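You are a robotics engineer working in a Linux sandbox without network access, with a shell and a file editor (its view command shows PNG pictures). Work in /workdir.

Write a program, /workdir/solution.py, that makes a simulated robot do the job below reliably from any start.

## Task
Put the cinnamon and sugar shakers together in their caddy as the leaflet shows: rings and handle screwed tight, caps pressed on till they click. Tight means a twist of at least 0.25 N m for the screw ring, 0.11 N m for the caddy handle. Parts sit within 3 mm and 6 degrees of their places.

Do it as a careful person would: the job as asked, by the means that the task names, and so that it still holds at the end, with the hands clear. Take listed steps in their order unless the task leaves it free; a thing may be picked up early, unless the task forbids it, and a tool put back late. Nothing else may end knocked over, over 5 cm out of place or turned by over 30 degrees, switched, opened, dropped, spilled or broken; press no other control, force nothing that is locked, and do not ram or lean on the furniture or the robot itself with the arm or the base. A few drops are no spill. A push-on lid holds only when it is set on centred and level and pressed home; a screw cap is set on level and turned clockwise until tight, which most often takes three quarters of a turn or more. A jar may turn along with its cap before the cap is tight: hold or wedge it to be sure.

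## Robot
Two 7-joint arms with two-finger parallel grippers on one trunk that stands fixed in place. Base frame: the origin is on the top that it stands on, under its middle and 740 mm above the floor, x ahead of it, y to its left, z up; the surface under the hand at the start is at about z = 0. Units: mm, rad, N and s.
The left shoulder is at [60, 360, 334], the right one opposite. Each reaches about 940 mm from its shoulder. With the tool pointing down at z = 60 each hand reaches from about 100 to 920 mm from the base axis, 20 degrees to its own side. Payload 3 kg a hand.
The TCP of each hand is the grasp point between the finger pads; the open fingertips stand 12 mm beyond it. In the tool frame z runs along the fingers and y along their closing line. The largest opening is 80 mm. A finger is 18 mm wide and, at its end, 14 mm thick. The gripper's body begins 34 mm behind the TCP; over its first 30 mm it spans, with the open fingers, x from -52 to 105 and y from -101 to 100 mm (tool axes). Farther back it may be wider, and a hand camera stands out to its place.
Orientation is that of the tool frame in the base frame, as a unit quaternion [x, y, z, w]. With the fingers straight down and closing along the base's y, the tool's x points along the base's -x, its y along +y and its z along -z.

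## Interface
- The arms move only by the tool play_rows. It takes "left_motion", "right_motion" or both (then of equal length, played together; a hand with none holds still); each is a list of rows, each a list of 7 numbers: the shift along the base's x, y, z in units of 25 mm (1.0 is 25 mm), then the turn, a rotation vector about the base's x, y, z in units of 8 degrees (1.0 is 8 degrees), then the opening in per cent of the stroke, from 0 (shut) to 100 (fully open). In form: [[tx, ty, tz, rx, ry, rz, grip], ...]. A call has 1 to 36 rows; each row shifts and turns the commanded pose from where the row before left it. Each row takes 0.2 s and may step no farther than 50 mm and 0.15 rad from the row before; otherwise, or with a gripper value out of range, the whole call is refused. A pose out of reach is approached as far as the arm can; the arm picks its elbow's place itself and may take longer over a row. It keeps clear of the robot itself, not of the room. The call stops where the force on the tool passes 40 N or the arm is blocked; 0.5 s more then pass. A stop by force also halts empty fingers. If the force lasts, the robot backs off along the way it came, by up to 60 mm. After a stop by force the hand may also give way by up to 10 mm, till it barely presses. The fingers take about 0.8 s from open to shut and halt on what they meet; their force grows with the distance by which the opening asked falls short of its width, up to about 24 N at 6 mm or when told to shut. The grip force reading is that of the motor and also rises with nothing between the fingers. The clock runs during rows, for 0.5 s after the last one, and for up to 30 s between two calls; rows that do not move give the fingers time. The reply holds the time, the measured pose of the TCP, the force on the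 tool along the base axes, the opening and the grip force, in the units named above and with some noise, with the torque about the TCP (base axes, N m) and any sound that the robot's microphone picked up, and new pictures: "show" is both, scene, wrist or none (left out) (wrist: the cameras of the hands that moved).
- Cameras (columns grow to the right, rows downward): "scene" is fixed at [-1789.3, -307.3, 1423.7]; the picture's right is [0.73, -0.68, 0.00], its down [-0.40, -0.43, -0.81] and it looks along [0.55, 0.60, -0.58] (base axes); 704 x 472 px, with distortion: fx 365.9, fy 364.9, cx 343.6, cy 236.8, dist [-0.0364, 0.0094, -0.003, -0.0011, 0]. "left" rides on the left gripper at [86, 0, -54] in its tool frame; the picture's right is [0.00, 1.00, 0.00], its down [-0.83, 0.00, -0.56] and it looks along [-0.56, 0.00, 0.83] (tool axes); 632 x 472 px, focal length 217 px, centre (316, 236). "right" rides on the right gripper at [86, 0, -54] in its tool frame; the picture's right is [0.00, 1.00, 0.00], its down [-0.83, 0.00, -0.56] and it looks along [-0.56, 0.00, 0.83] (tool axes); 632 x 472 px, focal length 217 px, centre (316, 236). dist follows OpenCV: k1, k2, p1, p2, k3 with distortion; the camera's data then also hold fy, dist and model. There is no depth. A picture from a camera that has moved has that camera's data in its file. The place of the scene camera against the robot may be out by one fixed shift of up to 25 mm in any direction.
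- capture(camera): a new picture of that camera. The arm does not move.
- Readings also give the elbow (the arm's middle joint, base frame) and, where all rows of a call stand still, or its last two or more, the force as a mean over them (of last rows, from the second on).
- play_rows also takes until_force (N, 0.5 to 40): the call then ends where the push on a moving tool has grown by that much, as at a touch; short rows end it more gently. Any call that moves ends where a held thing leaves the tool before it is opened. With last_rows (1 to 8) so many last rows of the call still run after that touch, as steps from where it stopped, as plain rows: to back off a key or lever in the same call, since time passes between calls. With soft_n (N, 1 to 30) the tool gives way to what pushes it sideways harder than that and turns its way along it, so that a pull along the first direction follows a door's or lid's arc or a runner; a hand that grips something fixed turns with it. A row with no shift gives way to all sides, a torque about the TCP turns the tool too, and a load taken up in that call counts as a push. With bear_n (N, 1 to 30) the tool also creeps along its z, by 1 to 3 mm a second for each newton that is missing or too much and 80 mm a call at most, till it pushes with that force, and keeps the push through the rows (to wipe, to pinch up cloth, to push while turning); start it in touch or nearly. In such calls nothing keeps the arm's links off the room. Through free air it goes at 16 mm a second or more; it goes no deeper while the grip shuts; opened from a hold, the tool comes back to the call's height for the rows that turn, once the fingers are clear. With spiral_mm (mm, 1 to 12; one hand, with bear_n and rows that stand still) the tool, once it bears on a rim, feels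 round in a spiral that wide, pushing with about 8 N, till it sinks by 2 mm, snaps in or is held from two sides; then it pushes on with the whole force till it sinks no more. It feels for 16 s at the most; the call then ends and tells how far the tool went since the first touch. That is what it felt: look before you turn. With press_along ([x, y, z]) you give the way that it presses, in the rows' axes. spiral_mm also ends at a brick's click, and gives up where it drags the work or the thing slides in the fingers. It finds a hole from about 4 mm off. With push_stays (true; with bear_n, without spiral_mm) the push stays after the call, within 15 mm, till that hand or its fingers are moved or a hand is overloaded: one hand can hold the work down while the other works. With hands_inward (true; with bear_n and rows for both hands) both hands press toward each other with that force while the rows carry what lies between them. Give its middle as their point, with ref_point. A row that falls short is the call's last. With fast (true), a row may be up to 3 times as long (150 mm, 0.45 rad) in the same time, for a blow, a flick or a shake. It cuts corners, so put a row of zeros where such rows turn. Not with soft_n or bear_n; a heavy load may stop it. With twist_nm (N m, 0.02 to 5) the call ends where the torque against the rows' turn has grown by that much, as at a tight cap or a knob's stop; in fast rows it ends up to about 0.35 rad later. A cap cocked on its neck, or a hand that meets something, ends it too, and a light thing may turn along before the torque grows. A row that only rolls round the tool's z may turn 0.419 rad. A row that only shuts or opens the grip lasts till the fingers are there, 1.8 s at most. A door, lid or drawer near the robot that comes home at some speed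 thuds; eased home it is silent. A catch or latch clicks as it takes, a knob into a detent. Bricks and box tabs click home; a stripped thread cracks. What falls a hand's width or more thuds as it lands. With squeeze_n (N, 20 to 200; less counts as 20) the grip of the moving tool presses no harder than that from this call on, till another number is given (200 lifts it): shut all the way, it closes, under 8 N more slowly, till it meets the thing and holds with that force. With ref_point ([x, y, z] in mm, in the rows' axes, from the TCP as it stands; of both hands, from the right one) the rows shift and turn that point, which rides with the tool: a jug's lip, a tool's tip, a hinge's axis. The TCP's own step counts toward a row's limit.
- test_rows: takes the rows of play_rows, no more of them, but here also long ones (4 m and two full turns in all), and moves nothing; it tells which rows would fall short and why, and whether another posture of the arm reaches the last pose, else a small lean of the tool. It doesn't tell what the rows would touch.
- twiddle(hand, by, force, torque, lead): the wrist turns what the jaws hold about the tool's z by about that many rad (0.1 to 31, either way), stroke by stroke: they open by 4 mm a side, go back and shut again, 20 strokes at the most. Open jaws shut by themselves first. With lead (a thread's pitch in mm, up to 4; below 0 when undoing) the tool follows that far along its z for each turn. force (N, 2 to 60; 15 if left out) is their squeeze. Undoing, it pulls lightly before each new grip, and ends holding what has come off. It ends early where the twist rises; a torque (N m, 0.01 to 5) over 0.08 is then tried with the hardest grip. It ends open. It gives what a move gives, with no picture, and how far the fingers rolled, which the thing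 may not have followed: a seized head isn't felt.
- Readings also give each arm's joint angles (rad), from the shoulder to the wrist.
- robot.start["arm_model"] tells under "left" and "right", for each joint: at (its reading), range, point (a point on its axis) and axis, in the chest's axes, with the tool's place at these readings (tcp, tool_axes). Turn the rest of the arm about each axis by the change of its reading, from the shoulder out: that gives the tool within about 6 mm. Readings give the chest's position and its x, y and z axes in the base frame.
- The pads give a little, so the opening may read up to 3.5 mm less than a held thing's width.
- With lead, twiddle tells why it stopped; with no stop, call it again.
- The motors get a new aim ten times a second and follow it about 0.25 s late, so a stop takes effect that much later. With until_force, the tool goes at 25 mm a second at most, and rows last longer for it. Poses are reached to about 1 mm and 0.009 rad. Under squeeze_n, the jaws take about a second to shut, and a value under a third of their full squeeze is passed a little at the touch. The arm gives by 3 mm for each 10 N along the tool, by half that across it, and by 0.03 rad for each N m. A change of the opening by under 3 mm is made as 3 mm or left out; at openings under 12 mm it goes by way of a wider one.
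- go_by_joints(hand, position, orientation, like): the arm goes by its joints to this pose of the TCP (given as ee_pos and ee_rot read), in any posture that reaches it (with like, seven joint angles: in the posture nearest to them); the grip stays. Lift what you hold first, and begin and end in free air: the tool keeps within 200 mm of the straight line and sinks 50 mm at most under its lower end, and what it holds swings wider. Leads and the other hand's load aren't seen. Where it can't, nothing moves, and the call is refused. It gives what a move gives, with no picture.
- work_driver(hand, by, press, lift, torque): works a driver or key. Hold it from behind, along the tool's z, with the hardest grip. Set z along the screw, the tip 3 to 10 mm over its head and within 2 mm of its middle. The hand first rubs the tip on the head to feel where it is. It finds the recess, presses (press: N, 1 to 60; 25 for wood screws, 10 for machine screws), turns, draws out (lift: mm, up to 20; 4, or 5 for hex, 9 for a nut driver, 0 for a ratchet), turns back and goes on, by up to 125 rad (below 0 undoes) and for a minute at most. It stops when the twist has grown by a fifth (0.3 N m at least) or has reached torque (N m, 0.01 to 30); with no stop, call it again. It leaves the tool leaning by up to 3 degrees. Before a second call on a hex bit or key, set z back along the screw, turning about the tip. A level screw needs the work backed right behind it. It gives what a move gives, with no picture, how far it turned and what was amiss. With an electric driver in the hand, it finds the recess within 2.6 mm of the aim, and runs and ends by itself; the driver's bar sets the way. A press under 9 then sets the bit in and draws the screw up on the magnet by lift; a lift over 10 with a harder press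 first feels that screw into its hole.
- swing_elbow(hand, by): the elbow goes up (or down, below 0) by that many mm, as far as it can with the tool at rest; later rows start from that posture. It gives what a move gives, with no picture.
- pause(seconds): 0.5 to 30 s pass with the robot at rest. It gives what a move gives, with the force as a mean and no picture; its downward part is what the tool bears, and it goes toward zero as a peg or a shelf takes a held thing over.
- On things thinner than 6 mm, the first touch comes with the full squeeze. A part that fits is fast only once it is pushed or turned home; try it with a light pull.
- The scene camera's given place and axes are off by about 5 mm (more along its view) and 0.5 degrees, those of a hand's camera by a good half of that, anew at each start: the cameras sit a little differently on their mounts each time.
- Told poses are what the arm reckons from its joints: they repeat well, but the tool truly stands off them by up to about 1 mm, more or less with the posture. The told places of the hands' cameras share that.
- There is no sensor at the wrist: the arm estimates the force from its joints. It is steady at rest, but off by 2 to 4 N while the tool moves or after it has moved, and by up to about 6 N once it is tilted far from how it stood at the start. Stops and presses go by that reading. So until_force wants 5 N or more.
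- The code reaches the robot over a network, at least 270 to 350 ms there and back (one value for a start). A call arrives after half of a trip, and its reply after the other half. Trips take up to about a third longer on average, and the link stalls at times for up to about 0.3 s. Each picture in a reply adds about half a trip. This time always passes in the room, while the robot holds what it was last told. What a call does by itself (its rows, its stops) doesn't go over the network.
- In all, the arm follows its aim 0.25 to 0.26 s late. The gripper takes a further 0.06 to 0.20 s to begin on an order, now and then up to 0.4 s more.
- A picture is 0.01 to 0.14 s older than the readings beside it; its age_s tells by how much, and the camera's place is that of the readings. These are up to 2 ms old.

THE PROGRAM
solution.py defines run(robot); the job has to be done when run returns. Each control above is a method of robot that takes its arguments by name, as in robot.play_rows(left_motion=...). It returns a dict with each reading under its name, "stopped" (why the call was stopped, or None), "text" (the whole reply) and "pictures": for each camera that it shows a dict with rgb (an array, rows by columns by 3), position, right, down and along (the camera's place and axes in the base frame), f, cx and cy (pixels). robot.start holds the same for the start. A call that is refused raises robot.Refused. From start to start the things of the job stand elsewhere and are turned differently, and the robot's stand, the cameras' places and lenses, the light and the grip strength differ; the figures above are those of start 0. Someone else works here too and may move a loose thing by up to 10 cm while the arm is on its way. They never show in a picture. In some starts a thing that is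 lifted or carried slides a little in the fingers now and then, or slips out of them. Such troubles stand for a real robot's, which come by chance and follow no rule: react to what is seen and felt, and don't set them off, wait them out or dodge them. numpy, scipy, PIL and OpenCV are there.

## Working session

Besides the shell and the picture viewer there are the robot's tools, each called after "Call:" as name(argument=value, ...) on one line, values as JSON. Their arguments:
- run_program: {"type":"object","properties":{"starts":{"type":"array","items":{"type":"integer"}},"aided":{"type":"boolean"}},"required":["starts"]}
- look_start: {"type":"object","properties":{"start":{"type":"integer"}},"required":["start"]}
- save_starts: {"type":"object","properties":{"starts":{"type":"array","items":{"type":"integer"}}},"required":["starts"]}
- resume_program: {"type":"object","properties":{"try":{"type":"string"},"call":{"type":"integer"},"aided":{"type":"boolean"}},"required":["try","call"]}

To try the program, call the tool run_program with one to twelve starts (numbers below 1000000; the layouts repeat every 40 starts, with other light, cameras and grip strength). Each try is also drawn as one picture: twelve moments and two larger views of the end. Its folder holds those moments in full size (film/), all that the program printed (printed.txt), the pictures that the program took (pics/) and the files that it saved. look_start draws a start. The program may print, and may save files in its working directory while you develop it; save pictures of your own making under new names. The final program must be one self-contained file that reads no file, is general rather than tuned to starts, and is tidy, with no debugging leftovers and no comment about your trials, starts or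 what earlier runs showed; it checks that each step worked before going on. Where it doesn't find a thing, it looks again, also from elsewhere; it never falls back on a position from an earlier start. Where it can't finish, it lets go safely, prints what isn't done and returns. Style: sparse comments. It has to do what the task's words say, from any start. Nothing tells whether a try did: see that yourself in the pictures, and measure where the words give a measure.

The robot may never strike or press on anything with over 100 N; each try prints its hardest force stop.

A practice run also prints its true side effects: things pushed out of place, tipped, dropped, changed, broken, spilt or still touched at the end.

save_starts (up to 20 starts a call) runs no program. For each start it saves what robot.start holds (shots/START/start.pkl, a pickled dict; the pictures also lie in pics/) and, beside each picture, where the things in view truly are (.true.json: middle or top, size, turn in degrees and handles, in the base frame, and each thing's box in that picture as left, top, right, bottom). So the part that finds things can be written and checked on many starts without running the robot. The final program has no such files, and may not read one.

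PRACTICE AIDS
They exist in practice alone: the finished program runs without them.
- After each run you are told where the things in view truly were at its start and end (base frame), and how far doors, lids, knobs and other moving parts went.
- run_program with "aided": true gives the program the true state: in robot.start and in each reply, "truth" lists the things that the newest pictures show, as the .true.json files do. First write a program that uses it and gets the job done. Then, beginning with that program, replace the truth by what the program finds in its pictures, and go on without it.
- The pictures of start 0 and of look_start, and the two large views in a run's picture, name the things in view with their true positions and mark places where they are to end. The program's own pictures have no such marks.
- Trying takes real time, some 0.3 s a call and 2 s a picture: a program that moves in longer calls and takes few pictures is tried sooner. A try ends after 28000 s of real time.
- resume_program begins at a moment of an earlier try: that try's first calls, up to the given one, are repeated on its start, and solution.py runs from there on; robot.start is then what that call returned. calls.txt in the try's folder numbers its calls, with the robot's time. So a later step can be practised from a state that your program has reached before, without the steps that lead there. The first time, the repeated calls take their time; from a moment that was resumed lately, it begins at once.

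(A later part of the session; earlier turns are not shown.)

Call:
run_program(starts=[2,3], aided=true)

```text
start 2: the program ran to its end; ended at 13 s after 7 calls; force stops 0; side effects: none; picture: runs/024_start2/film.png
truly, at the start (base frame, mm): shaker caddy middle [316.0, -65.0, 19.0], turned 6.0 degrees; cinnamon shaker middle [259.0, -321.0, 41.0], turned 42.0 degrees; gold sieve middle [297.0, 221.0, 12.0], turned -50.0 degrees; sugar shaker middle [170.0, 58.0, 41.0], turned 172.0 degrees; silver sieve middle [389.0, -192.0, 12.0], turned -12.0 degrees; screw ring middle [124.0, -131.0, 7.0], turned 85.0 degrees; brown cap middle [265.0, -196.0, 8.0], turned -63.0 degrees; screw ring middle [279.0, 38.0, 7.0], turned 89.0 degrees; white cap middle [354.0, 88.0, 8.0], turned 18.0 degrees; caddy handle middle [429.0, 230.0, 77.0], turned 87.0 degrees; handle holder middle [429.0, 230.0, 15.0], turned -93.0 degrees; leaflet middle [576.0, -55.0, 133.0], turned -97.0 degrees
truly, at the end (base frame, mm): shaker caddy middle [316.0, -65.0, 19.0], turned 6.0 degrees; cinnamon shaker middle [259.0, -321.0, 41.0], turned 42.0 degrees; gold sieve middle [297.0, 221.0, 12.0], turned -50.0 degrees; sugar shaker middle [170.0, 58.0, 41.0], turned 172.0 degrees; silver sieve middle [389.0, -192.0, 12.0], turned -12.0 degrees; screw ring middle [124.0, -131.0, 7.0], turned 85.0 degrees; brown cap middle [265.0, -196.0, 8.0], turned -63.0 degrees; screw ring middle [279.0, 38.0, 7.0], turned 89.0 degrees; white cap middle [354.0, 88.0, 8.0], turned 18.0 degrees; caddy handle middle [429.0, 230.0, 77.0], turned 87.0 degrees; candied cherry middle [373.0, -596.0, 14.0], turned 20.0 degrees; leaflet middle [576.0, -55.0, 133.0], turned -97.0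 degrees; candied cherry middle [317.0, -599.0, 14.0], turned -1.0 degrees; candied orange middle [261.0, -597.0, 12.0], turned 18.0 degrees; fruit dish middle [317.0, -630.0, 6.0], turned -90.0 degrees; candied orange middle [374.0, -663.0, 12.0], turned -15.0 degrees
survey()
    ~~~~~~~~~~~^^
  File "solution.py", line 1074, in _survey
    h.travel(p,step=48); snap(h,f'{x}_{y}')
                         ~~~~^^^^^^^^^^^^^^
  File "solution.py", line 1064, in snap
    h.look(); PICS[-1]['name']=name
    ~~~~~~^^
  File "solution.py", line 356, in look
    reply = self.robot.capture(camera=self.side)
  File "solution.py", line 1139, in f
    PICS.append(dict(name='',call=_calls[0],hand=h,pic=r['pictures'][h],pose=(np.array(r[h+'_ee_pos']),Rotation.from_quat(r[h+'_ee_rot']).as_matrix()),opening=r[h+'_opening'],truth=r.get('truth'),
                                                                                       ~^^^^^^^^^^^^^
KeyError: 'right_ee_pos'

start 3: the program ran to its end; ended at 14 s after 7 calls; force stops 0; side effects: none; picture: runs/024_start3/film.png
truly, at the start (base frame, mm): shaker caddy middle [323.0, -133.0, 19.0], turned -96.0 degrees; cinnamon shaker middle [241.0, -382.0, 41.0], turned 21.0 degrees; gold sieve middle [314.0, 44.0, 12.0], turned -63.0 degrees; sugar shaker middle [506.0, 127.0, 41.0], turned -11.0 degrees; silver sieve middle [334.0, -378.0, 12.0], turned -164.0 degrees; screw ring middle [216.0, -227.0, 7.0], turned -114.0 degrees; brown cap middle [230.0, -112.0, 8.0], turned 114.0 degrees; screw ring middle [141.0, 18.0, 7.0], turned -88.0 degrees; white cap middle [131.0, 237.0, 8.0], turned -106.0 degrees; caddy handle middle [323.0, 127.0, 77.0], turned 96.0 degrees; leaflet middle [592.0, -202.0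, 133.0], turned -83.0 degrees; handle holder middle [323.0, 127.0, 15.0], turned -84.0 degrees; candied cherry middle [373.0, -596.0, 14.0], turned 20.0 degrees; candied cherry middle [317.0, -599.0, 14.0], turned -1.0 degrees
truly, at the end (base frame, mm): shaker caddy middle [323.0, -133.0, 19.0], turned -96.0 degrees; cinnamon shaker middle [241.0, -382.0, 41.0], turned 21.0 degrees; gold sieve middle [314.0, 44.0, 12.0], turned -63.0 degrees; sugar shaker middle [506.0, 127.0, 41.0], turned -11.0 degrees; silver sieve middle [334.0, -378.0, 12.0], turned -164.0 degrees; screw ring middle [216.0, -227.0, 7.0], turned -114.0 degrees; brown cap middle [230.0, -112.0, 8.0], turned 114.0 degrees; screw ring middle [141.0, 18.0, 7.0], turned -88.0 degrees; white cap middle [131.0, 237.0, 8.0], turned -106.0 degrees; caddy handle middle [323.0, 127.0, 77.0], turned 96.0 degrees; leaflet middle [592.0, -202.0, 133.0], turned -83.0 degrees; candied cherry middle [373.0, -596.0, 14.0], turned 20.0 degrees; candied cherry middle [317.0, -599.0, 14.0], turned -1.0 degrees; candied orange middle [261.0, -597.0, 12.0], turned 18.0 degrees; fruit dish middle [317.0, -630.0, 6.0], turned -90.0 degrees; candied orange middle [374.0, -663.0, 12.0], turned -15.0 degrees
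survey()
    ~~~~~~~~~~~^^
  File "solution.py", line 1074, in _survey
    h.travel(p,step=48); snap(h,f'{x}_{y}')
                         ~~~~^^^^^^^^^^^^^^
  File "solution.py", line 1064, in snap
    h.look(); PICS[-1]['name']=name
    ~~~~~~^^
  File "solution.py", line 356, in look
    reply = self.robot.capture(camera=self.side)
  File "solution.py", line 1139, in f
    PICS.append(dict(name='',call=_calls[0],hand=h,pic=r['pictures'][h],pose=(np.array(r[h+'_ee_pos']),Rotation.from_quat(r[h+'_ee_rot']).as_matrix()),opening=r[h+'_opening'],truth=r.get('truth'),
                                                                                       ~^^^^^^^^^^^^^
KeyError: 'right_ee_pos'
```

```bash
cd /workdir && cat mk.sh && wc -l src/*.py dev/*.py && cat src/a_base.py
```

```text
#!/bin/bash
# mk.sh aid | log | final
cd /workdir
case $1 in aid) X="dev/aid.py dev/logs.py";; log) X="dev/logs.py";; *) X="";; esac
cat src/*.py $X > solution.py && python3 -m py_compile solution.py
  246 src/a_base.py
  112 src/c_hand.py
  282 src/d_plan.py
   28 src/e_look.py
  377 src/f_job.py
   69 dev/aid.py
    7 dev/bp.py
   29 dev/e1.py
   19 dev/e10.py
   25 dev/e11.py
   33 dev/e12.py
   58 dev/e2.py
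   11 dev/e3.py
   17 dev/e4.py
   32 dev/e5.py
   14 dev/e6.py
   44 dev/e7.py
   19 dev/e8.py
   10 dev/e9.py
   25 dev/kin0.py
   24 dev/layouts.py
   20 dev/leaf.py
   43 dev/lib0.py
   10 dev/load.py
   45 dev/logs.py
   20 dev/map.py
   12 dev/mont.py
   16 dev/t_duet.py
   20 dev/t_duet2.py
   17 dev/t_duet3.py
   18 dev/t_map.py
   27 dev/t_plan.py
   13 dev/t_station.py
 1742 total
"""Assemble the cinnamon and sugar shakers in their caddy, using two arms and their wrist cameras.

Lengths are in mm and angles in rad. A pose is [x, y, z, yaw, tilt]: the jaws always close along
a level line, and a positive tilt swings the fingers from straight down toward the camera's side.
"""
from copy import copy
from dataclasses import dataclass
from functools import lru_cache

import cv2
import numpy as np
from scipy.optimize import least_squares
from scipy.spatial.transform import Rotation

rad = np.radians
norm = np.linalg.norm
UP = np.array([0., 0., 1.])


class Trouble(Exception):
    """A step did not work out."""


def spin(axis, angle):
    return Rotation.from_rotvec(np.multiply.outer(angle, axis)).as_matrix()


def axes(pose):
    return spin(UP, pose[..., 3]) @ spin((0., 1., 0.), pose[..., 4]) @ np.diag([-1., 1., -1.])


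def moved(pose, shift=(0, 0, 0), yaw=0.):
    out = np.array(pose, float)
    out[..., :3] += shift
    out[..., 3] += yaw
    return out


def spaced(goals, step, turn):
    """Poses at most a step and a turn apart that lead from the first goal through the others."""
    poses = []
    for start, goal in zip(goals, goals[1:]):
        count = max(1, np.ceil(norm(goal[:3] - start[:3]) / step), np.ceil(norm(goal[3:] - start[3:]) / turn))
        poses += list(np.linspace(start, goal, int(count) + 1)[1:])
    return np.array(poses)


def heading(angle):
    return np.stack([np.cos(angle), np.sin(angle), np.zeros_like(angle)], -1)


def wrap(angle):
    return (angle + np.pi) % (2 * np.pi) - np.pi


def circle(radius, z, count=16):
    return radius * heading(np.arange(count) * 2 * np.pi / count) + z * UP


# ---------------------------------------------------------------- the things

@dataclass(frozen=True)
class Kind:
    stack: tuple = ()   # solid discs (radius, from z, to z) above its foot
    rims: tuple = ()    # sharp circles (radius, z)
    grip: float = 0     # height at which it is held
    width: float = 0    # opening of the jaws on it
    seat: float = 0     # height of its foot once it is set in its place


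JAR = Kind(((25, 0, 82),), ((24, 82), (21, 82)), grip=60, width=50, seat=8)
SIEVE = Kind(((21, 0, 6), (24, 6, 8), (18, 8, 23)), ((18, 23), (24, 8)), grip=21, width=36, seat=84)
RING = Kind(((28, 0, 15),), ((28, 15), (19, 15)), grip=14.5, width=56, seat=83)
CAP = Kind(((22, 0, 16),), ((22, 16),), grip=14.5, width=44, seat=96)
HANDLE = Kind(((6, 0, 115), (14, 115, 143)), (), grip=131, width=28, seat=30)
HOLDER = Kind()
CADDY = Kind(grip=24, width=37)
BLOCKS = {HOLDER: (25, 25, 30), CADDY: (82, 38, 26)}
WELL_OFFSET, WELL_RADIUS, STUD_TOP = 45., 26.5, 38.
RING_HOME, RING_PITCH, HANDLE_PITCH = 78.5, 3., 1.25


@dataclass(eq=False)
class Thing:
    name: str
    kind: Kind
    pos: np.ndarray
    yaw: float = 0.
    on: "Thing" = None

    def prisms(self):
        """Rows of x, y, yaw, half length, half width, rounding, top, taper."""
        x, y, z = self.pos
        rows = [(x, y, 0, 0, 0, r, z + top, 0) for r, _, top in self.kind.stack]
        if self.kind in BLOCKS:
            length, width, top = BLOCKS[self.kind]
            rows.append((x, y, self.yaw, length, width, 0, top, 0))
        if self.kind is CADDY:
            rows.append((x, y, 0, 0, 0, 3, STUD_TOP, 0))
        return rows

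    def outline(self):
        """Points on its skin, from its foot, in the base's axes."""
        if self.kind is CADDY:
            grid = np.mgrid[-82:82:13j, -38:38:7j, 0:26:2j].reshape(3, -1).T
            return grid @ spin(UP, self.yaw).T
        return np.vstack([circle(r, z, 12) for r, *levels in self.kind.stack for z in levels])

    def rests_on(self, other):
        return self.on is not None and (self.on is other or self.on.rests_on(other))


def prism_gap(points, prisms):
    gap = np.full(points.shape[:-1], np.inf, np.float32)
    px, py, pz = np.moveaxis(points.astype(np.float32), -1, 0)
    for x, y, yaw, length, width, rounding, top, taper in np.float32(prisms):
        cos, sin = np.cos(yaw), np.sin(yaw)
        u = np.abs((px - x) * cos + (py - y) * sin) - length + taper * np.minimum(pz, top)
        v = np.abs((py - y) * cos - (px - x) * sin) - width
        side = np.hypot(np.maximum(u, 0), np.maximum(v, 0)) + np.minimum(np.maximum(u, v), 0) - rounding
        above = pz - top
        gap = np.minimum(gap, np.hypot(np.maximum(side, 0), np.maximum(above, 0))
                         + np.minimum(np.maximum(side, above), 0))
    return gap


class Room:
    """What the hands have to keep clear of."""
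    CORNER, SHAPE, CELL = np.array([-60., -800.]), (240, 600), 3.
    CLUTTER_TOP = 36

    def __init__(self):
        self.things = {}
        self.fixed = [(0, 0, 0, 0, 0, 50, 100, 0), (5, 0, 0, 75, 26, 0, 130, 0),
                      (-5, 0, 0, 0, 0, 24, 900, 0), (790, 0, 0, 100, 2000, 0, 2000, 0)]
        for y in (-360, 360):
            self.fixed += [(60, y, 0, 0, 0, 74, 50, 0), (60, y, 0, 0, 0, 62, 390, 0),
                           (-10, y, 0, 80, 95, 0, 70, 0)]
        self.leaflets = []
        self.clutter = np.full(self.SHAPE, 1e3)

    def add_leaflet(self, foot, yaw):
        x, y, _ = foot + 137 * heading(yaw)
        self.leaflets.append((x, y, yaw, 139, 212, 0, 267, .51))

    def gap(self, points, skip=()):
        """Distance of each point from the nearest obstacle, the table aside."""
        prisms = [row for t in self.things.values() if t not in skip for row in t.prisms()]
        cell = np.clip(((points[..., :2] - self.CORNER) / self.CELL + .5).astype(int), 0, np.array(self.SHAPE) - 1)
        clutter = np.hypot(self.clutter[cell[..., 0], cell[..., 1]], np.maximum(points[..., 2] - self.CLUTTER_TOP, 0))
        return np.minimum(prism_gap(points, self.fixed + self.leaflets + prisms), clutter)


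# ---------------------------------------------------------------- the robot's shape

HAND_BOXES = np.array([
    [[-21, -103, -100], [21, 103, -34]], [[-33, -38, -112], [33, 38, -75]],
    [[-55, -17, -82], [-20, 17, -43]], [[75, -14, -80], [109, 14, -47]],
    [[25, -14, -100], [80, 14, -68]], [[-25, -95, -160], [25, 95, -112]]], float)


def finger_points(opening):
    z = np.array([12, 4, -4, -12, -20, -28.])
    outer = np.interp(z, [-25, 0, 12], [30, 16, 14])
    one = np.vstack([np.c_[x + 0 * z, opening / 2 + share * outer, z] for x in (-9, 9) for share in (0, .5, 1)])
    return np.stack([one, one * [1, -1, 1]])


@lru_cache
def hand_points(opening):
    skin = [finger_points(opening).reshape(-1, 3)]
    for low, high in HAND_BOXES:
        ticks = [np.linspace(a, b, int(np.ceil((b - a) / 19)) + 1) for a, b in zip(low, high)]
        grid = np.stack(np.meshgrid(*ticks), -1).reshape(-1, 3)
        skin.append(grid[((grid == low) | (grid == high)).any(1)])
    return np.vstack(skin)


def placed(points, poses):
    """Points of the tool's frame, in the base's, for each pose."""
    return points @ np.swapaxes(axes(poses), -1, -2) + poses[..., None, :3]


def ball_gap(points, centres, radii):
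    return (norm(points[..., :, None, :] - centres[..., None, :, :], axis=-1) - radii).min(-1)


class Arm:
    RADII = np.array([75, 65, 65, 65, 72, 62, 60, 58, 58, 58, 58, 56, 50.])
    UPPER, LOWER = slice(0, 4), slice(4, None)

    def __init__(self, start, side):
        model = start["arm_model"][side]
        chest, origin = np.array(start["chest axes"]).T, np.array(start["chest position"])
        self.at = np.array(model["at"])
        self.low, self.high = np.array(model["range"]).T
        self.points = np.array(model["point"]) @ chest.T + origin
        self.joints = np.array(model["axis"]) @ chest.T
        self.joints /= norm(self.joints, axis=1, keepdims=True)
        self.tcp = chest @ model["tcp"] + origin
        self.tool = Rotation.from_matrix(chest @ np.array(model["tool_axes"]).T).as_matrix()
        self.base = self.points[0] * [1, 1, 0]
        self.sense = np.sign(self.joints[0, 2])

    def bearing(self, point):
        return np.arctan2(point[..., 1] - self.base[1], point[..., 0] - self.base[0])

    def forward(self, q):
        rot, shift = np.tile(np.eye(3), (len(q), 1, 1)), np.zeros((len(q), 3))
        points, joints = [], []
        for i in range(7):
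            points.append(rot @ self.points[i] + shift)
            joints.append(rot @ self.joints[i])
            rot = rot @ spin(self.joints[i], q[:, i] - self.at[i])
            shift = points[-1] - rot @ self.points[i]
        return rot @ self.tcp + shift, rot @ self.tool, np.stack(points, 1), np.stack(joints, 1)

    def solve(self, poses, q=None, steps=45):
        """Joint angles for the poses, and which of them are reached well inside the joints' ranges."""
        want = axes(poses)
        if q is None:
            bearing = self.bearing(poses[:, :3] - 150 * want[:, :, 2])
            q = np.tile([0, 0, 0, 2.1, 0, 1.1, 0.], (len(poses), 1))
            q[:, 0], q[:, 6] = self.sense * bearing, self.sense * (bearing - poses[:, 3])
        middle, half = (self.low + self.high) / 2, (self.high - self.low) / 2
        for step in range(steps):
            tcp, tool, points, joints = self.forward(q)
            error = np.c_[(poses[:, :3] - tcp) / 400, Rotation.from_matrix(want @ tool.swapaxes(1, 2)).as_rotvec()]
            jac_t = np.concatenate([np.cross(joints, tcp[:, None] - points) / 400, joints], 2)
            jac = jac_t.swapaxes(1, 2)
            ease = (-.25 * ((q - middle) / half) ** 7 * (step < steps - 8))[..., None]
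            change = (jac_t @ np.linalg.solve(jac @ jac_t + 1e-3 * np.eye(6), error[..., None] - jac @ ease)
                      + ease)[..., 0]
            q = np.clip(q + change / np.maximum(1, np.abs(change).max(1, keepdims=True) / .4), self.low, self.high)
        inside = np.minimum(q - self.low, self.high - q) > [.15, .1, .15, .05, .15, .15, .3]
        return q, (norm(error, axis=1) < .004) & inside.all(1) & (q[:, 3] > .65)

    def balls(self, q):
        """Centres of the spheres that wrap the links."""
        tcp, tool, points, joints = self.forward(q)
        shoulder, upper, elbow, wrist = (points[:, i] for i in (1, 2, 3, 5))
        centres = [shoulder + (upper - shoulder) * k for k in (0, .3, .6, .9)]
        centres += [elbow + (wrist - elbow) * k for k in (0, .25, .5, .75)]
        centres += [wrist + 60 * joints[:, 5], wrist - 60 * joints[:, 5], wrist]
        centres += [tcp - back * tool[:, :, 2] for back in (207, 150)]
        return np.stack(centres, 1)
```

```bash
cd /workdir && cat src/c_hand.py src/e_look.py dev/logs.py dev/aid.py
```

```text
# ---------------------------------------------------------------- moving a hand

class Hand:
    """One arm and its gripper. Rows are relative, so the commanded pose is kept track of here."""

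    def __init__(self, robot, side, readings):
        self.robot, self.side, self.readings = robot, side, readings
        self.arm = Arm(readings, side)
        self.eye = Eye()
        self.grip = 80.
        self.load = None
        self.heard_click = False
        self.pose = np.zeros(5)
        self.settle(1)
        self.pose[3] = self.arm.bearing(self.pose) - self.arm.sense * self.q[6]
        self.settle(1)

    def read(self, what):
        return np.array(self.readings[f"{self.side}_{what}"], float)

    @property
    def q(self):
        return self.read("joint angles")

    @property
    def tcp(self):
        return self.read("ee_pos")

    @property
    def opening(self):
        return float(self.read("opening"))

    @property
    def tool(self):
        return Rotation.from_quat(self.read("ee_rot")).as_matrix()

    def settle(self, share):
        """Draw the commanded pose toward the measured one."""
        if share == 1:
            self.aim = self.tool
        else:
            off = Rotation.from_matrix(self.tool @ self.aim.T).as_rotvec()
            self.aim = Rotation.from_rotvec(share * off).as_matrix() @ self.aim
        across = self.aim[:, 1]
        yaw = self.pose[3] + wrap(np.arctan2(-across[0], across[1]) - self.pose[3])
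        tilt = np.arctan2(-self.aim[:, 2] @ heading(yaw), -self.aim[2, 2])
        self.pose = np.r_[self.pose[:3] + share * (self.tcp - self.pose[:3]), yaw, tilt]

    def rows(self, poses):
        shifts = np.diff(np.vstack([self.pose[:3], poses[:, :3]]), axis=0)
        tools = np.concatenate([self.aim[None], axes(poses)])
        turns = Rotation.from_matrix(tools[1:] @ tools[:-1].swapaxes(1, 2)).as_rotvec()
        return np.c_[shifts / 25, turns / rad(8), np.full(len(poses), self.grip / .8)].tolist()

    def play(self, rows, **options):
        reply = self.robot.play_rows(**{f"{self.side}_motion": rows}, **options)
        self.readings.update(reply)
        self.heard_click |= any(line.startswith("heard") and ("snap" in line or "click" in line)
                                for line in reply["text"].splitlines())
        return reply

    def still(self, count, **options):
        return self.play([[0] * 6 + [self.grip / .8]] * count, **options)

    def move(self, *goals, step=40., turn=.12, free=True, **options):
        """Go through the goals; returns why the robot stopped short, or None."""
        poses = spaced([self.pose, *goals], step, turn)
        for part in np.array_split(poses, -(-len(poses) // 36)):
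            stopped = self.play(self.rows(part), **options)["stopped"]
            if stopped:
                self.pose = part[norm((part - np.r_[self.tcp, 0, 0])[:, :3], axis=1).argmin()].copy()
                self.settle(1)
                return stopped
            self.pose, self.aim = part[-1].copy(), axes(part[-1])
            if free:
                self.settle(.3 if norm(self.tcp - self.pose[:3]) < 2.5 else 1)
        return None

    def travel(self, *goals, **options):
        """A move through free air, which must arrive."""
        stopped = self.move(*goals, **options)
        if stopped or norm(self.tcp - goals[-1][:3]) > 15:
            raise Trouble(f"the {self.side} hand did not arrive: {stopped or 'out of reach'}")

    def can_follow(self, *goals):
        poses = spaced([self.pose, *goals], 150., .8)
        reply = self.robot.test_rows(**{f"{self.side}_motion": self.rows(poses)})
        return "fall short" not in reply["text"]

    def jump(self, pose, q):
        """Go by the joints, between two places in free air."""
        try:
            reply = self.robot.go_by_joints(hand=self.side, position=pose[:3].tolist(), like=q.tolist(),
                                            orientation=Rotation.from_matrix(axes(pose)).as_quat().tolist())
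        except self.robot.Refused:
            return False
        self.readings.update(reply)
        self.pose = pose.copy()
        self.settle(1)
        return not reply["stopped"]

    def jaws(self, opening):
        self.grip = float(np.clip(opening, 0, 80))
        self.still(1)
        return self.opening

    def look(self):
        reply = self.robot.capture(camera=self.side)
        self.readings.update(reply)
        return View(reply["pictures"][self.side], self)


# ---------------------------------------------------------------- looking about

PARTS = (("cinnamon shaker", "sugar shaker"), ("gold sieve", "silver sieve"),
         ("first ring", "second ring"), ("brown cap", "white cap"))


class Looker:
    def __init__(self, robot):
        self.robot, self.readings = robot, dict(robot.start)
        self.hands = [Hand(robot, side, self.readings) for side in ("left", "right")]
        self.room = Room()
        self.things = self.room.things
        self.planner = Planner(self.room, self.hands)

    def withdraw(self, hand, other=None):
        """Raise the empty hand to where it may go by its joints."""
        if hand.pose[2] < (395 if hand.pose[4] > .9 else 325):
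            top = self.planner.ascent(Stance(hand, hand.pose, hand.q), hand.pose, other=other)
            hand.move(raised(hand, hand.pose, 400)[0] if top is None else top)

    def park(self, hand):
        rest = self.planner.parked[hand]
        if norm(hand.pose[:3] - rest.pose[:3]) > 20:
            self.withdraw(hand)
            if not hand.jump(rest.pose, rest.q):
                hand.travel(moved(hand.pose, 60 * UP), rest.pose)


import pickle, time, traceback
PICS=[]; _f=open('log.txt','w'); _calls=[0]; _J=[]
np.set_printoptions(precision=2,suppress=True,linewidth=200)
def log(*a):
    _f.write(f"[{_calls[0]}] "+' '.join(map(str,a))+'\n'); _f.flush()
_print=print
def print(*a): log('PRINT',*a); _print(*a)
class _Spy:
    def __init__(s,r): s.r=r; s.start=r.start; s.Refused=r.Refused
    def __getattr__(s,n):
        def f(**k):
            _calls[0]+=1
            try: r=getattr(s.r,n)(**k)
            except s.r.Refused as e: log('REFUSED',n,e); raise
            ex=[l for l in r['text'].splitlines() if l.startswith('heard')]
            if n=='test_rows' and 'fall short' in r['text']: log('TEST',r['text'][:300])
            if n!='test_rows' and (r.get('stopped') or ex):
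                h='left' if 'left_motion' in k or k.get('hand')=='left' else 'right'
                log('  ',n,h,r[h+'_ee_pos'],r[h+'_wrist_force'],(r.get('stopped') or '')[:110],ex)
            if k.get('spiral_mm'): log('SPIRAL',[l for l in r['text'].splitlines() if not l.startswith(("left_","right_","chest","head","time"))])
            if n=='capture':
                h=k['camera']; hd=next(x for x in _J[0].hands if x.side==h)
                PICS.append(dict(name='',call=_calls[0],hand=h,pic=r['pictures'][h],pose=(np.array(r[h+'_ee_pos']),Rotation.from_quat(r[h+'_ee_rot']).as_matrix()),opening=r[h+'_opening'],truth=r.get('truth'),
                    load=hd.load and (hd.load.part.name,hd.load.foot.copy(),hd.load.axis.copy()),things={t.name:(t.pos.copy(),t.yaw,t.on and t.on.name) for t in _J[0].things.values()}))
            return r
        return f
def _trace(cls,name):
    g=getattr(cls,name)
    def f(self,*a,**k):
        d=lambda x: x.name if isinstance(x,Thing) else f'{x.hand.side}:{x.pose[:3].round()} y{np.degrees(x.pose[3]):.0f} t{np.degrees(x.pose[4]):.0f}' if isinstance(x,Stance) else str(x) if isinstance(x,np.ndarray) and x.size==3 else ''
        log(name.upper(),*[d(x) for x in a],*[d(x) for x in k.values()]); return g(self,*a,**k)
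    setattr(cls,name,f)
for _n in('bring','set_aside','grasp','deliver','run_down','tighten','press','screw_handle','take_stance','recover'): _trace(Job,_n)
_init=Job.__init__
def _i(self,r): _J.append(self); _init(self,r)
Job.__init__=_i
_run=run
def run(robot):
    t=time.process_time()
    try: _run(_Spy(robot))
    except Exception: log(traceback.format_exc()); _print(traceback.format_exc()[-700:])
    finally:
        pickle.dump(PICS,open('log.pkl','wb')); log('cpu',time.process_time()-t)


class Eye: pass
class View:
    def __init__(s,pic,hand): s.pic=pic; s.hand=hand
NAMES={'shaker caddy':('caddy',CADDY),'handle holder':('holder',HOLDER),'caddy handle':('handle',HANDLE)}
def _foot(t):
    return np.array([*t['centre'][:2],t['foot_top_z'][0]],float)
def _true(job,thing):
    nm='screw ring' if thing.kind is RING else {v[0]:k for k,v in NAMES.items()}.get(thing.name,thing.name)
    c=[t for t in job.readings['truth'] if t['name']==nm]
    if thing.kind is RING:
        o=next(t for t in job.things.values() if t.kind is RING and t is not thing)
        c=[t for t in c if norm(_foot(t)[:2]-o.pos[:2])>12]
    return min(c,key=lambda t:norm(_foot(t)-thing.pos),default=None)
def _survey(job):
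    seen={}
    def snap(h,name):
        h.look(); PICS[-1]['name']=name
        for t in job.readings['truth']: seen[t['name'],tuple(t['centre'])]=t
    for h in job.hands: h.travel(np.r_[h.pose[:2],380,h.pose[3:]])
    for h in job.hands: job.park(h)
    for h,ys in((job.hands[1],(-350,-120)),(job.hands[0],(110,340,570))):
        for i,y in enumerate(ys):
            for x,t in((390,24),(230,34))[::1-2*(i%2)]:
                p=np.array([0,0,0,0,rad(t)]); p[:3]=np.array([x,y,350.])-axes(p)@[86,0,-54]
                if x==390 and i==0:
                    top=moved(p,(0,0,70)); h.jump(top,h.arm.solve(top[None])[0][0])
                h.travel(p,step=48); snap(h,f'{x}_{y}')
        job.park(h)
    C=np.mean([t['centre'] for t in seen.values() if any(k in t['name'] for k in('shaker','sieve','ring','cap','handle'))],0)
    for h in job.hands:
        sg=-h.arm.sense; p=np.array([330,sg*min(sg*C[1]+60,60),200,0,0]); b=h.arm.bearing(p)
        for i,d in enumerate((1.5,0,-1.5,-3.0)):
            p[3]=b+sg*d
            if i==0:
                top=moved(p,(0,0,135)); h.jump(top,h.arm.solve(top[None])[0][0])
            h.travel(p,turn=.145); snap(h,f'cal{h.side}{i}')
        job.park(h)
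    rings=list(PARTS[2])
    for t in seen.values():
        nm=t['name']; yaw=rad(t['yaw']); kind={'shaker':JAR,'sieve':SIEVE,'ring':RING,'cap':CAP}.get(nm.split()[-1])
        if nm in NAMES: nm,kind=NAMES[nm]
        if kind is RING:
            if not rings: continue
            nm=rings.pop(0)
        if kind: job.things[nm]=Thing(nm,kind,_foot(t),yaw)
        elif nm=='leaflet': job.room.add_leaflet(_foot(t)-96.5*heading(yaw+np.pi/2),yaw+np.pi/2)
        elif nm=='fruit dish': job.room.fixed.append((*t['centre'][:2],yaw,80,105,0,36,0))
    if 'holder' not in job.things: job.things['holder']=Thing('holder',HOLDER,job.things['handle'].pos*[1,1,0])
def _update(job,held=None):
    for th in job.things.values():
        t=_true(job,th)
        if t and th is not held:
            if norm(_foot(t)[:2]-th.pos[:2])>5: log('MOVED',th.name,th.pos,'->',t['centre'],t['tilt'])
            th.pos=_foot(t); th.yaw=rad(t['yaw'])
def _spot(job,hand,thing):
    hand.look(); PICS[-1]['name']='spot '+thing.name; _update(job); t=_true(job,thing)
    log('spot',thing.name,t and (t['centre'],t['foot_top_z'],t['tilt']))
    return t is not None and t['tilt']<5
def _inspect(job,hand,under):
    part=hand.load.part; hand.look(); PICS[-1]['name']='inspect '+part.name
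    part.pos=hand.tcp+hand.tool@hand.load.foot; _update(job,part); t=_true(job,part)
    f=(_foot(t)-hand.tcp)@hand.tool*[1,0,1]
    log('inspect',part.name,'slide',(f-hand.load.foot).round(1),'tilt',t['tilt'], 'SLID' if norm(f-hand.load.foot)>2 or t['tilt']>2 else '')
    if norm(f-hand.load.foot)>2: hand.load.foot=f
def _find(job,thing):
    h=min(job.hands,key=lambda h:h.pose[2]); return _spot(job,h,thing)
Looker.survey=_survey; Looker.spot=_spot; Looker.inspect=_inspect; Looker.find_again=_find
```

```bash
cd /workdir && cat src/d_plan.py
```

```text
# ---------------------------------------------------------------- planning

TILTS = rad([0, 15, 30, 45])
YAW_STEP = rad(15)
MARGIN = 6.
HOLD_HEIGHT, TURN_HEIGHT = 59., 96.


def backed(pose, distance):
    """The pose drawn back along the fingers."""
    return moved(pose, -np.asarray(distance, float)[..., None] * axes(pose)[..., 2])


def raised(hand, pose, height):
    """Places at that height to go up to: toward easy reach, back along the fingers, straight up."""
    rise = max(0., height - pose[2])
    out = (pose[:3] - hand.arm.base) * [1, 1, 0]
    wrist = norm((out - 150 * axes(pose)[:, 2])[:2])
    easier = out / norm(out) * np.clip(np.clip(wrist, 360, 640) - wrist, -rise, rise)
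    ways = [moved(pose, rise * UP + easier), moved(pose, rise * UP)]
    return ways + [backed(pose, rise / np.cos(pose[4]))] if 0 < abs(pose[4]) < .9 else ways


def open_width(kind):
    return min(80., kind.width + 17.)


@dataclass
class Stance:
    hand: Hand
    pose: np.ndarray
    q: np.ndarray
    cost: float = 0.

    def guess(self, poses):
        """Joint angles near to those for other poses."""
        arm, q = self.hand.arm, np.tile(self.q, (len(poses), 1))
        swing = arm.bearing(poses) - arm.bearing(self.pose)
        q[:, 0] += arm.sense * swing
        q[:, 6] += arm.sense * (swing - poses[:, 3] + self.pose[3])
        return q

    def gap(self, points):
        """Distance of each point from this arm and its open hand."""
        local = (points - self.pose[:3]) @ axes(self.pose)
        gap = ball_gap(points, self.hand.arm.balls(self.q[None])[0], Arm.RADII)
        fingers = [[[-9, -52, -8], [9, 52, 12]], [[-9, -66, -34], [9, 66, -8]]]
        for low, high in np.concatenate([HAND_BOXES, fingers]):
            gap = np.minimum(gap, norm(np.maximum(0, np.maximum(low - local, local - high)), axis=-1))
        return gap


class Planner:
    def __init__(self, room, hands):
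        self.room, self.hands = room, hands
        self.parked = {}
        for hand in hands:
            side = np.sign(hand.arm.base[1])
            pose = np.array([300, 720 * side, 380, rad(55) * side, 0])
            self.parked[hand] = Stance(hand, pose, hand.arm.solve(pose[None])[0][0])

    def other(self, hand):
        return self.hands[hand is self.hands[0]]

    @staticmethod
    def gap_to_arm(hand, poses, q, opening, other):
        links = other.gap(hand.arm.balls(q)) - Arm.RADII
        return np.minimum(other.gap(placed(hand_points(opening), poses)).min(1), links.min(1))

    def clearance(self, hand, poses, q, opening, skip=(), other=None):
        points, balls = placed(hand_points(opening), poses), hand.arm.balls(q)
        lower = balls[:, Arm.LOWER]
        return np.min([
            self.room.gap(points, skip).min(1), points[..., 2].min(1) + 14,
            (np.minimum(self.room.gap(lower), lower[..., 2]) - Arm.RADII[Arm.LOWER]).min(1),
            ball_gap(points, balls[:, Arm.UPPER], Arm.RADII[Arm.UPPER]).min(1),
            self.gap_to_arm(hand, poses, q, opening, other or self.parked[self.other(hand)])], 0)

    def stances(self, hand, point, tilts, opening, skip=(), step=YAW_STEP, yaws=None, short=0., from_above=False):
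        """The ways in which the hand can stand at the point (or short of it) and come there."""
        arm, bearing = hand.arm, hand.arm.bearing(point)
        wrist = np.arange(rad(-225), rad(135), step) if yaws is None else \
            wrap(arm.sense * (bearing - yaws) + rad(45)) - rad(45)
        poses = backed(np.array([[*point, bearing - arm.sense * w, tilt] for tilt in tilts for w in wrist]), short)
        poses = poses[self.room.gap(placed(hand_points(opening)[::3], poses), skip).min(1) > MARGIN]
        if not len(poses):
            return []
        q, ok = arm.solve(poses)
        poses, q = poses[ok], q[ok]
        if not len(q):
            return []
        away = moved(poses, 70 * UP) if from_above else backed(poses, 70.)
        q_away, ok = arm.solve(away, q, steps=14)
        room = np.minimum(self.clearance(hand, poses, q, opening, skip),
                          self.clearance(hand, away, q_away, opening, skip))
        slack = np.minimum(q - arm.low, arm.high - q)
        cost = (np.maximum(0, 18 - room) ** 2 / 30 + 8 * np.maximum(0, .5 - slack).sum(1)
                + 6 * np.maximum(0, 1.2 - q[:, 3]) + np.abs(q[:, 2]) + .5 * np.abs(q[:, 4]))
        found = [Stance(hand, *row) for row in zip(poses, q, cost)]
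        return [s for s, good in zip(found, ok & (room > MARGIN)) if good]

    def is_clear(self, stance, goals, opening, margin, skip=(), other=None, load=None):
        """Whether the arm, in a posture like the stance's, can pass through the goals."""
        hand, poses = stance.hand, np.vstack([goals[0], spaced(goals, 22., .2)])
        q, ok = hand.arm.solve(poses, stance.guess(poses), steps=25)
        if not ok.all() or self.clearance(hand, poses, q, opening, skip, other).min() < margin:
            return False
        return load is None or self.room.gap(placed(load, poses), skip).min() > margin

    def ascent(self, stance, pose, skip=(), other=None):
        """A free place high over the pose, from which the arm may go by its joints."""
        for top in raised(stance.hand, pose, 400 if pose[4] > .9 else 335):
            if self.is_clear(stance, [pose, top], 72., MARGIN, skip, other):
                return top
        return None

    def carry(self, take, start, goal, part, load):
        """The lowest free way from start to goal with the part in hand, round the arm's base."""
        hand, arm = take.hand, take.hand.arm
        for height in np.arange(max(start[2], goal[2]), 380, 40):
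            for first, last in zip(raised(hand, start, height), raised(hand, goal, height)):
                arc = np.linspace(first, last, 7)
                reach = np.linspace(*[norm((p[:3] - arm.base)[:2]) for p in (first, last)], 7)
                arc[:, :3] = (arm.base + height * UP
                              + reach[:, None] * heading(np.linspace(arm.bearing(first), arm.bearing(last), 7)))
                legs = ((arc, 16), ([start, first], 4), ([last, goal], 4))
                if all(self.is_clear(take, leg, part.kind.width, margin, [part], load=load) for leg, margin in legs):
                    return [*arc, goal]
        return None

    def tower(self, thing):
        """The thing and the round parts under it."""
        return [t for t in self.room.things.values() if t.kind.stack and (t is thing or thing.rests_on(t))]

    @staticmethod
    def grip_point(kind, foot, tilt):
        lowest = 2 + 12 * np.cos(tilt) + 9 * np.sin(tilt)
        return foot + UP * (max(kind.grip, lowest) + (4 if kind is JAR and tilt > rad(20) else 0))

    def grasps(self, hand, part, tilt, foot=None, yaw=None, skip=()):
        foot = part.pos if foot is None else foot
        yaws = (part.yaw if yaw is None else yaw) + rad(np.array([90, 270])) if part.kind is CADDY else None
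        return self.stances(hand, self.grip_point(part.kind, foot, tilt), [tilt], open_width(part.kind),
                            [part, *skip], yaws=yaws)

    def transfers(self, part, foot, under=None, yaw=0.):
        """Pairs of stances that take the part and set it down at the foot, best first."""
        pairs = []
        for tilt in TILTS:
            for hand in self.hands:
                takes = self.grasps(hand, part, tilt, skip=self.tower(part))
                puts = takes and self.grasps(hand, part, tilt, foot, yaw, self.tower(under) if under else ())
                for take in takes:
                    for put in puts:
                        swing = put.pose[3] - take.pose[3]
                        if part.kind is not CADDY or abs(np.sin(swing - yaw + part.yaw)) < .1:
                            cost = take.cost + put.cost + 9 * tilt + .5 * abs(put.q[6] - take.q[6])
                            pairs.append((cost, take, put))
            if pairs and min(cost for cost, _, _ in pairs) < 9 * tilt + 3:
                break
        return sorted(pairs, key=lambda pair: pair[0])

    @staticmethod
    def windows(stances, count, step=YAW_STEP):
        """Runs of so many neighbouring stances, each listed clockwise."""
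        stances = sorted(stances, key=lambda s: -s.pose[3])
        runs = [stances[i:i + count] for i in range(len(stances) - count + 1)]
        return [run for run in runs if run[0].pose[3] - run[-1].pose[3] < (count - .5) * step]

    def sweep(self, part, foot, skip):
        """The cheapest wide run of upright stances for turning the part."""
        point = self.grip_point(part.kind, foot, 0)
        runs = []
        for hand in self.hands:
            stances = self.stances(hand, point, [0], open_width(part.kind), skip)
            runs += [run for count in (5, 7, 9, 11, 13) for run in self.windows(stances, count)]
        return min(runs, key=lambda run: max(s.cost for s in run) + 30 / len(run), default=None)

    def duets(self, jar, skip):
        """A stance that holds the jar from the side with a run of stances that turn its ring, best first."""
        found, foot, step = [], jar.pos * [1, 1, 0], YAW_STEP / 2
        for holder in self.hands:
            turner = self.other(holder)
            holds = self.stances(holder, foot + UP * HOLD_HEIGHT, rad([83, 76, 68]), 72., skip, step,
                                 short=6., from_above=True)
            turns = holds and self.stances(turner, foot + UP * TURN_HEIGHT, rad([-45, -35, -27, 45, 60]), 68.,
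                                           skip, step)
            for hold in sorted(holds, key=lambda s: s.cost)[:30]:
                facing = [s for s in turns if np.sign(s.pose[4]) * np.cos(s.pose[3] - hold.pose[3]) < -.7]
                if len(facing) < 3:
                    continue
                gaps = self.gap_to_arm(turner, np.array([s.pose for s in facing]), np.array([s.q for s in facing]),
                                       68., hold)
                free = [Stance(turner, s.pose, s.q, s.cost + max(0, 13 - gap) ** 2 / 12)
                        for s, gap in zip(facing, gaps) if gap > 5]
                runs = [run for tilt in {s.pose[4] for s in free}
                        for run in self.windows([s for s in free if s.pose[4] == tilt], 3, step)]
                if runs:
                    run = min(runs, key=lambda run: max(s.cost for s in run))
                    found.append((hold.cost + max(s.cost for s in run), hold, run))
        return sorted(found, key=lambda duet: duet[0])

    def imagine(self, things):
        planner = copy(self)
        planner.room = copy(self.room)
        planner.room.things = {t.name: t for t in things}
        return planner

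    def without(self, things):
        return self.imagine(t for t in self.room.things.values() if t not in things)

    def loose(self):
        return [t for t in self.room.things.values() if t.kind in (JAR, SIEVE, RING, CAP) and t.on is None]

    def in_way(self, points, but=None):
        return [t for t in self.loose() if t is not but and prism_gap(points, t.prisms()).min() < MARGIN + 3]

    def station_cost(self, caddy):
        """How hard both rings would be to tighten with the caddy standing so."""
        things = [caddy] + [t for t in self.room.things.values() if t.kind in (HANDLE, HOLDER)]
        towers = []
        for side in (-1, 1):
            well = caddy.pos + side * WELL_OFFSET * heading(caddy.yaw)
            towers.append([Thing(f"{side} {n}", kind, well + UP * foot)
                           for n, (kind, foot) in enumerate(((JAR, JAR.seat), (SIEVE, SIEVE.seat), (RING, RING_HOME)))])
        planner, worst = self.imagine(things + towers[0] + towers[1]), 0.
        for tower in towers:
            duets = planner.duets(tower[0], tower)
            if len(duets) < 2 or not planner.sweep(tower[2], tower[2].pos, tower):
                return np.inf
            worst = max(worst, duets[1][0])
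        return worst

    def stations(self, caddy):
        """Places for the caddy that leave both hands room, with the parts that lie in the way."""
        loose = self.loose()
        firm = self.without([caddy, *loose])
        handle = self.room.things["handle"].pos
        trials, ranks = [], []
        for x, y, yaw in np.mgrid[260:470:20, -340:350:20, 0:180:20].reshape(3, -1).T:
            trial = Thing("caddy", CADDY, np.array([x, y, 0.]), rad(yaw))
            rim = trial.pos + trial.outline()
            if firm.room.gap(rim).min() < 25:
                continue
            gaps = prism_gap(np.array([t.pos for t in loose]), trial.prisms())
            in_way = [t for t, gap in zip(loose, gaps) if gap < (58 if t.kind is JAR else 44)]
            trials.append((trial, in_way))
            ranks.append(5 * len(in_way) + max(0, 340 - x) / 20 + abs(y) / 90 + 2 * abs(np.cos(trial.yaw))
                         + max(0, 260 - norm(trial.pos - handle)) / 20
                         + max(0, 90 - prism_gap(rim, self.room.leaflets).min()) / 25)
        ranks, found = np.array(ranks), []
        places = np.array([[*t.pos[:2], 60 * np.cos(2 * t.yaw), 60 * np.sin(2 * t.yaw)] for t, _ in trials])
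        for count in range(70):
            best = ranks.argmin()
            trial, in_way = trials[best]
            cost = self.station_cost(trial) + 3 * len(in_way) + max(0, abs(trial.pos[1]) - 120) / 50
            ranks += np.maximum(0, 1 - norm(places - places[best], axis=1) / 70) * (3 if cost > 30 else 1)
            ranks[best] = np.inf
            if np.isfinite(cost):
                found.append((cost, trial, in_way))
            if found and min(f[0] for f in found) < 7 + count / 5:
                break
        return [f[1:] for f in sorted(found, key=lambda f: f[0])]

    def free_spots(self, part, avoid):
        """Places on the table where the part can be set aside, away from the points to avoid."""
        feet = np.mgrid[150:520:15., -450:560:15., 0:1].reshape(3, -1).T
        radius = part.kind.stack[0][0]
        gap = self.room.gap(feet + UP, [part])
        if len(avoid):
            gap = np.minimum(gap, ball_gap(feet, avoid * [1, 1, 0], 10.))
        easy = np.abs([norm(feet - hand.arm.base, axis=1) - 520 for hand in self.hands])
        rank = (np.maximum(0, 75 - gap + radius) + np.maximum(0, easy - 170).sum(0) / 8
                + norm(feet - part.pos, axis=1) / 30)
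        rank[gap < radius + 14] = np.inf
        spots = []
        while len(spots) < 8 and np.isfinite(rank.min()):
            spots.append(feet[rank.argmin()])
            rank[norm(feet - spots[-1], axis=1) < 50] = np.inf
        return spots
```

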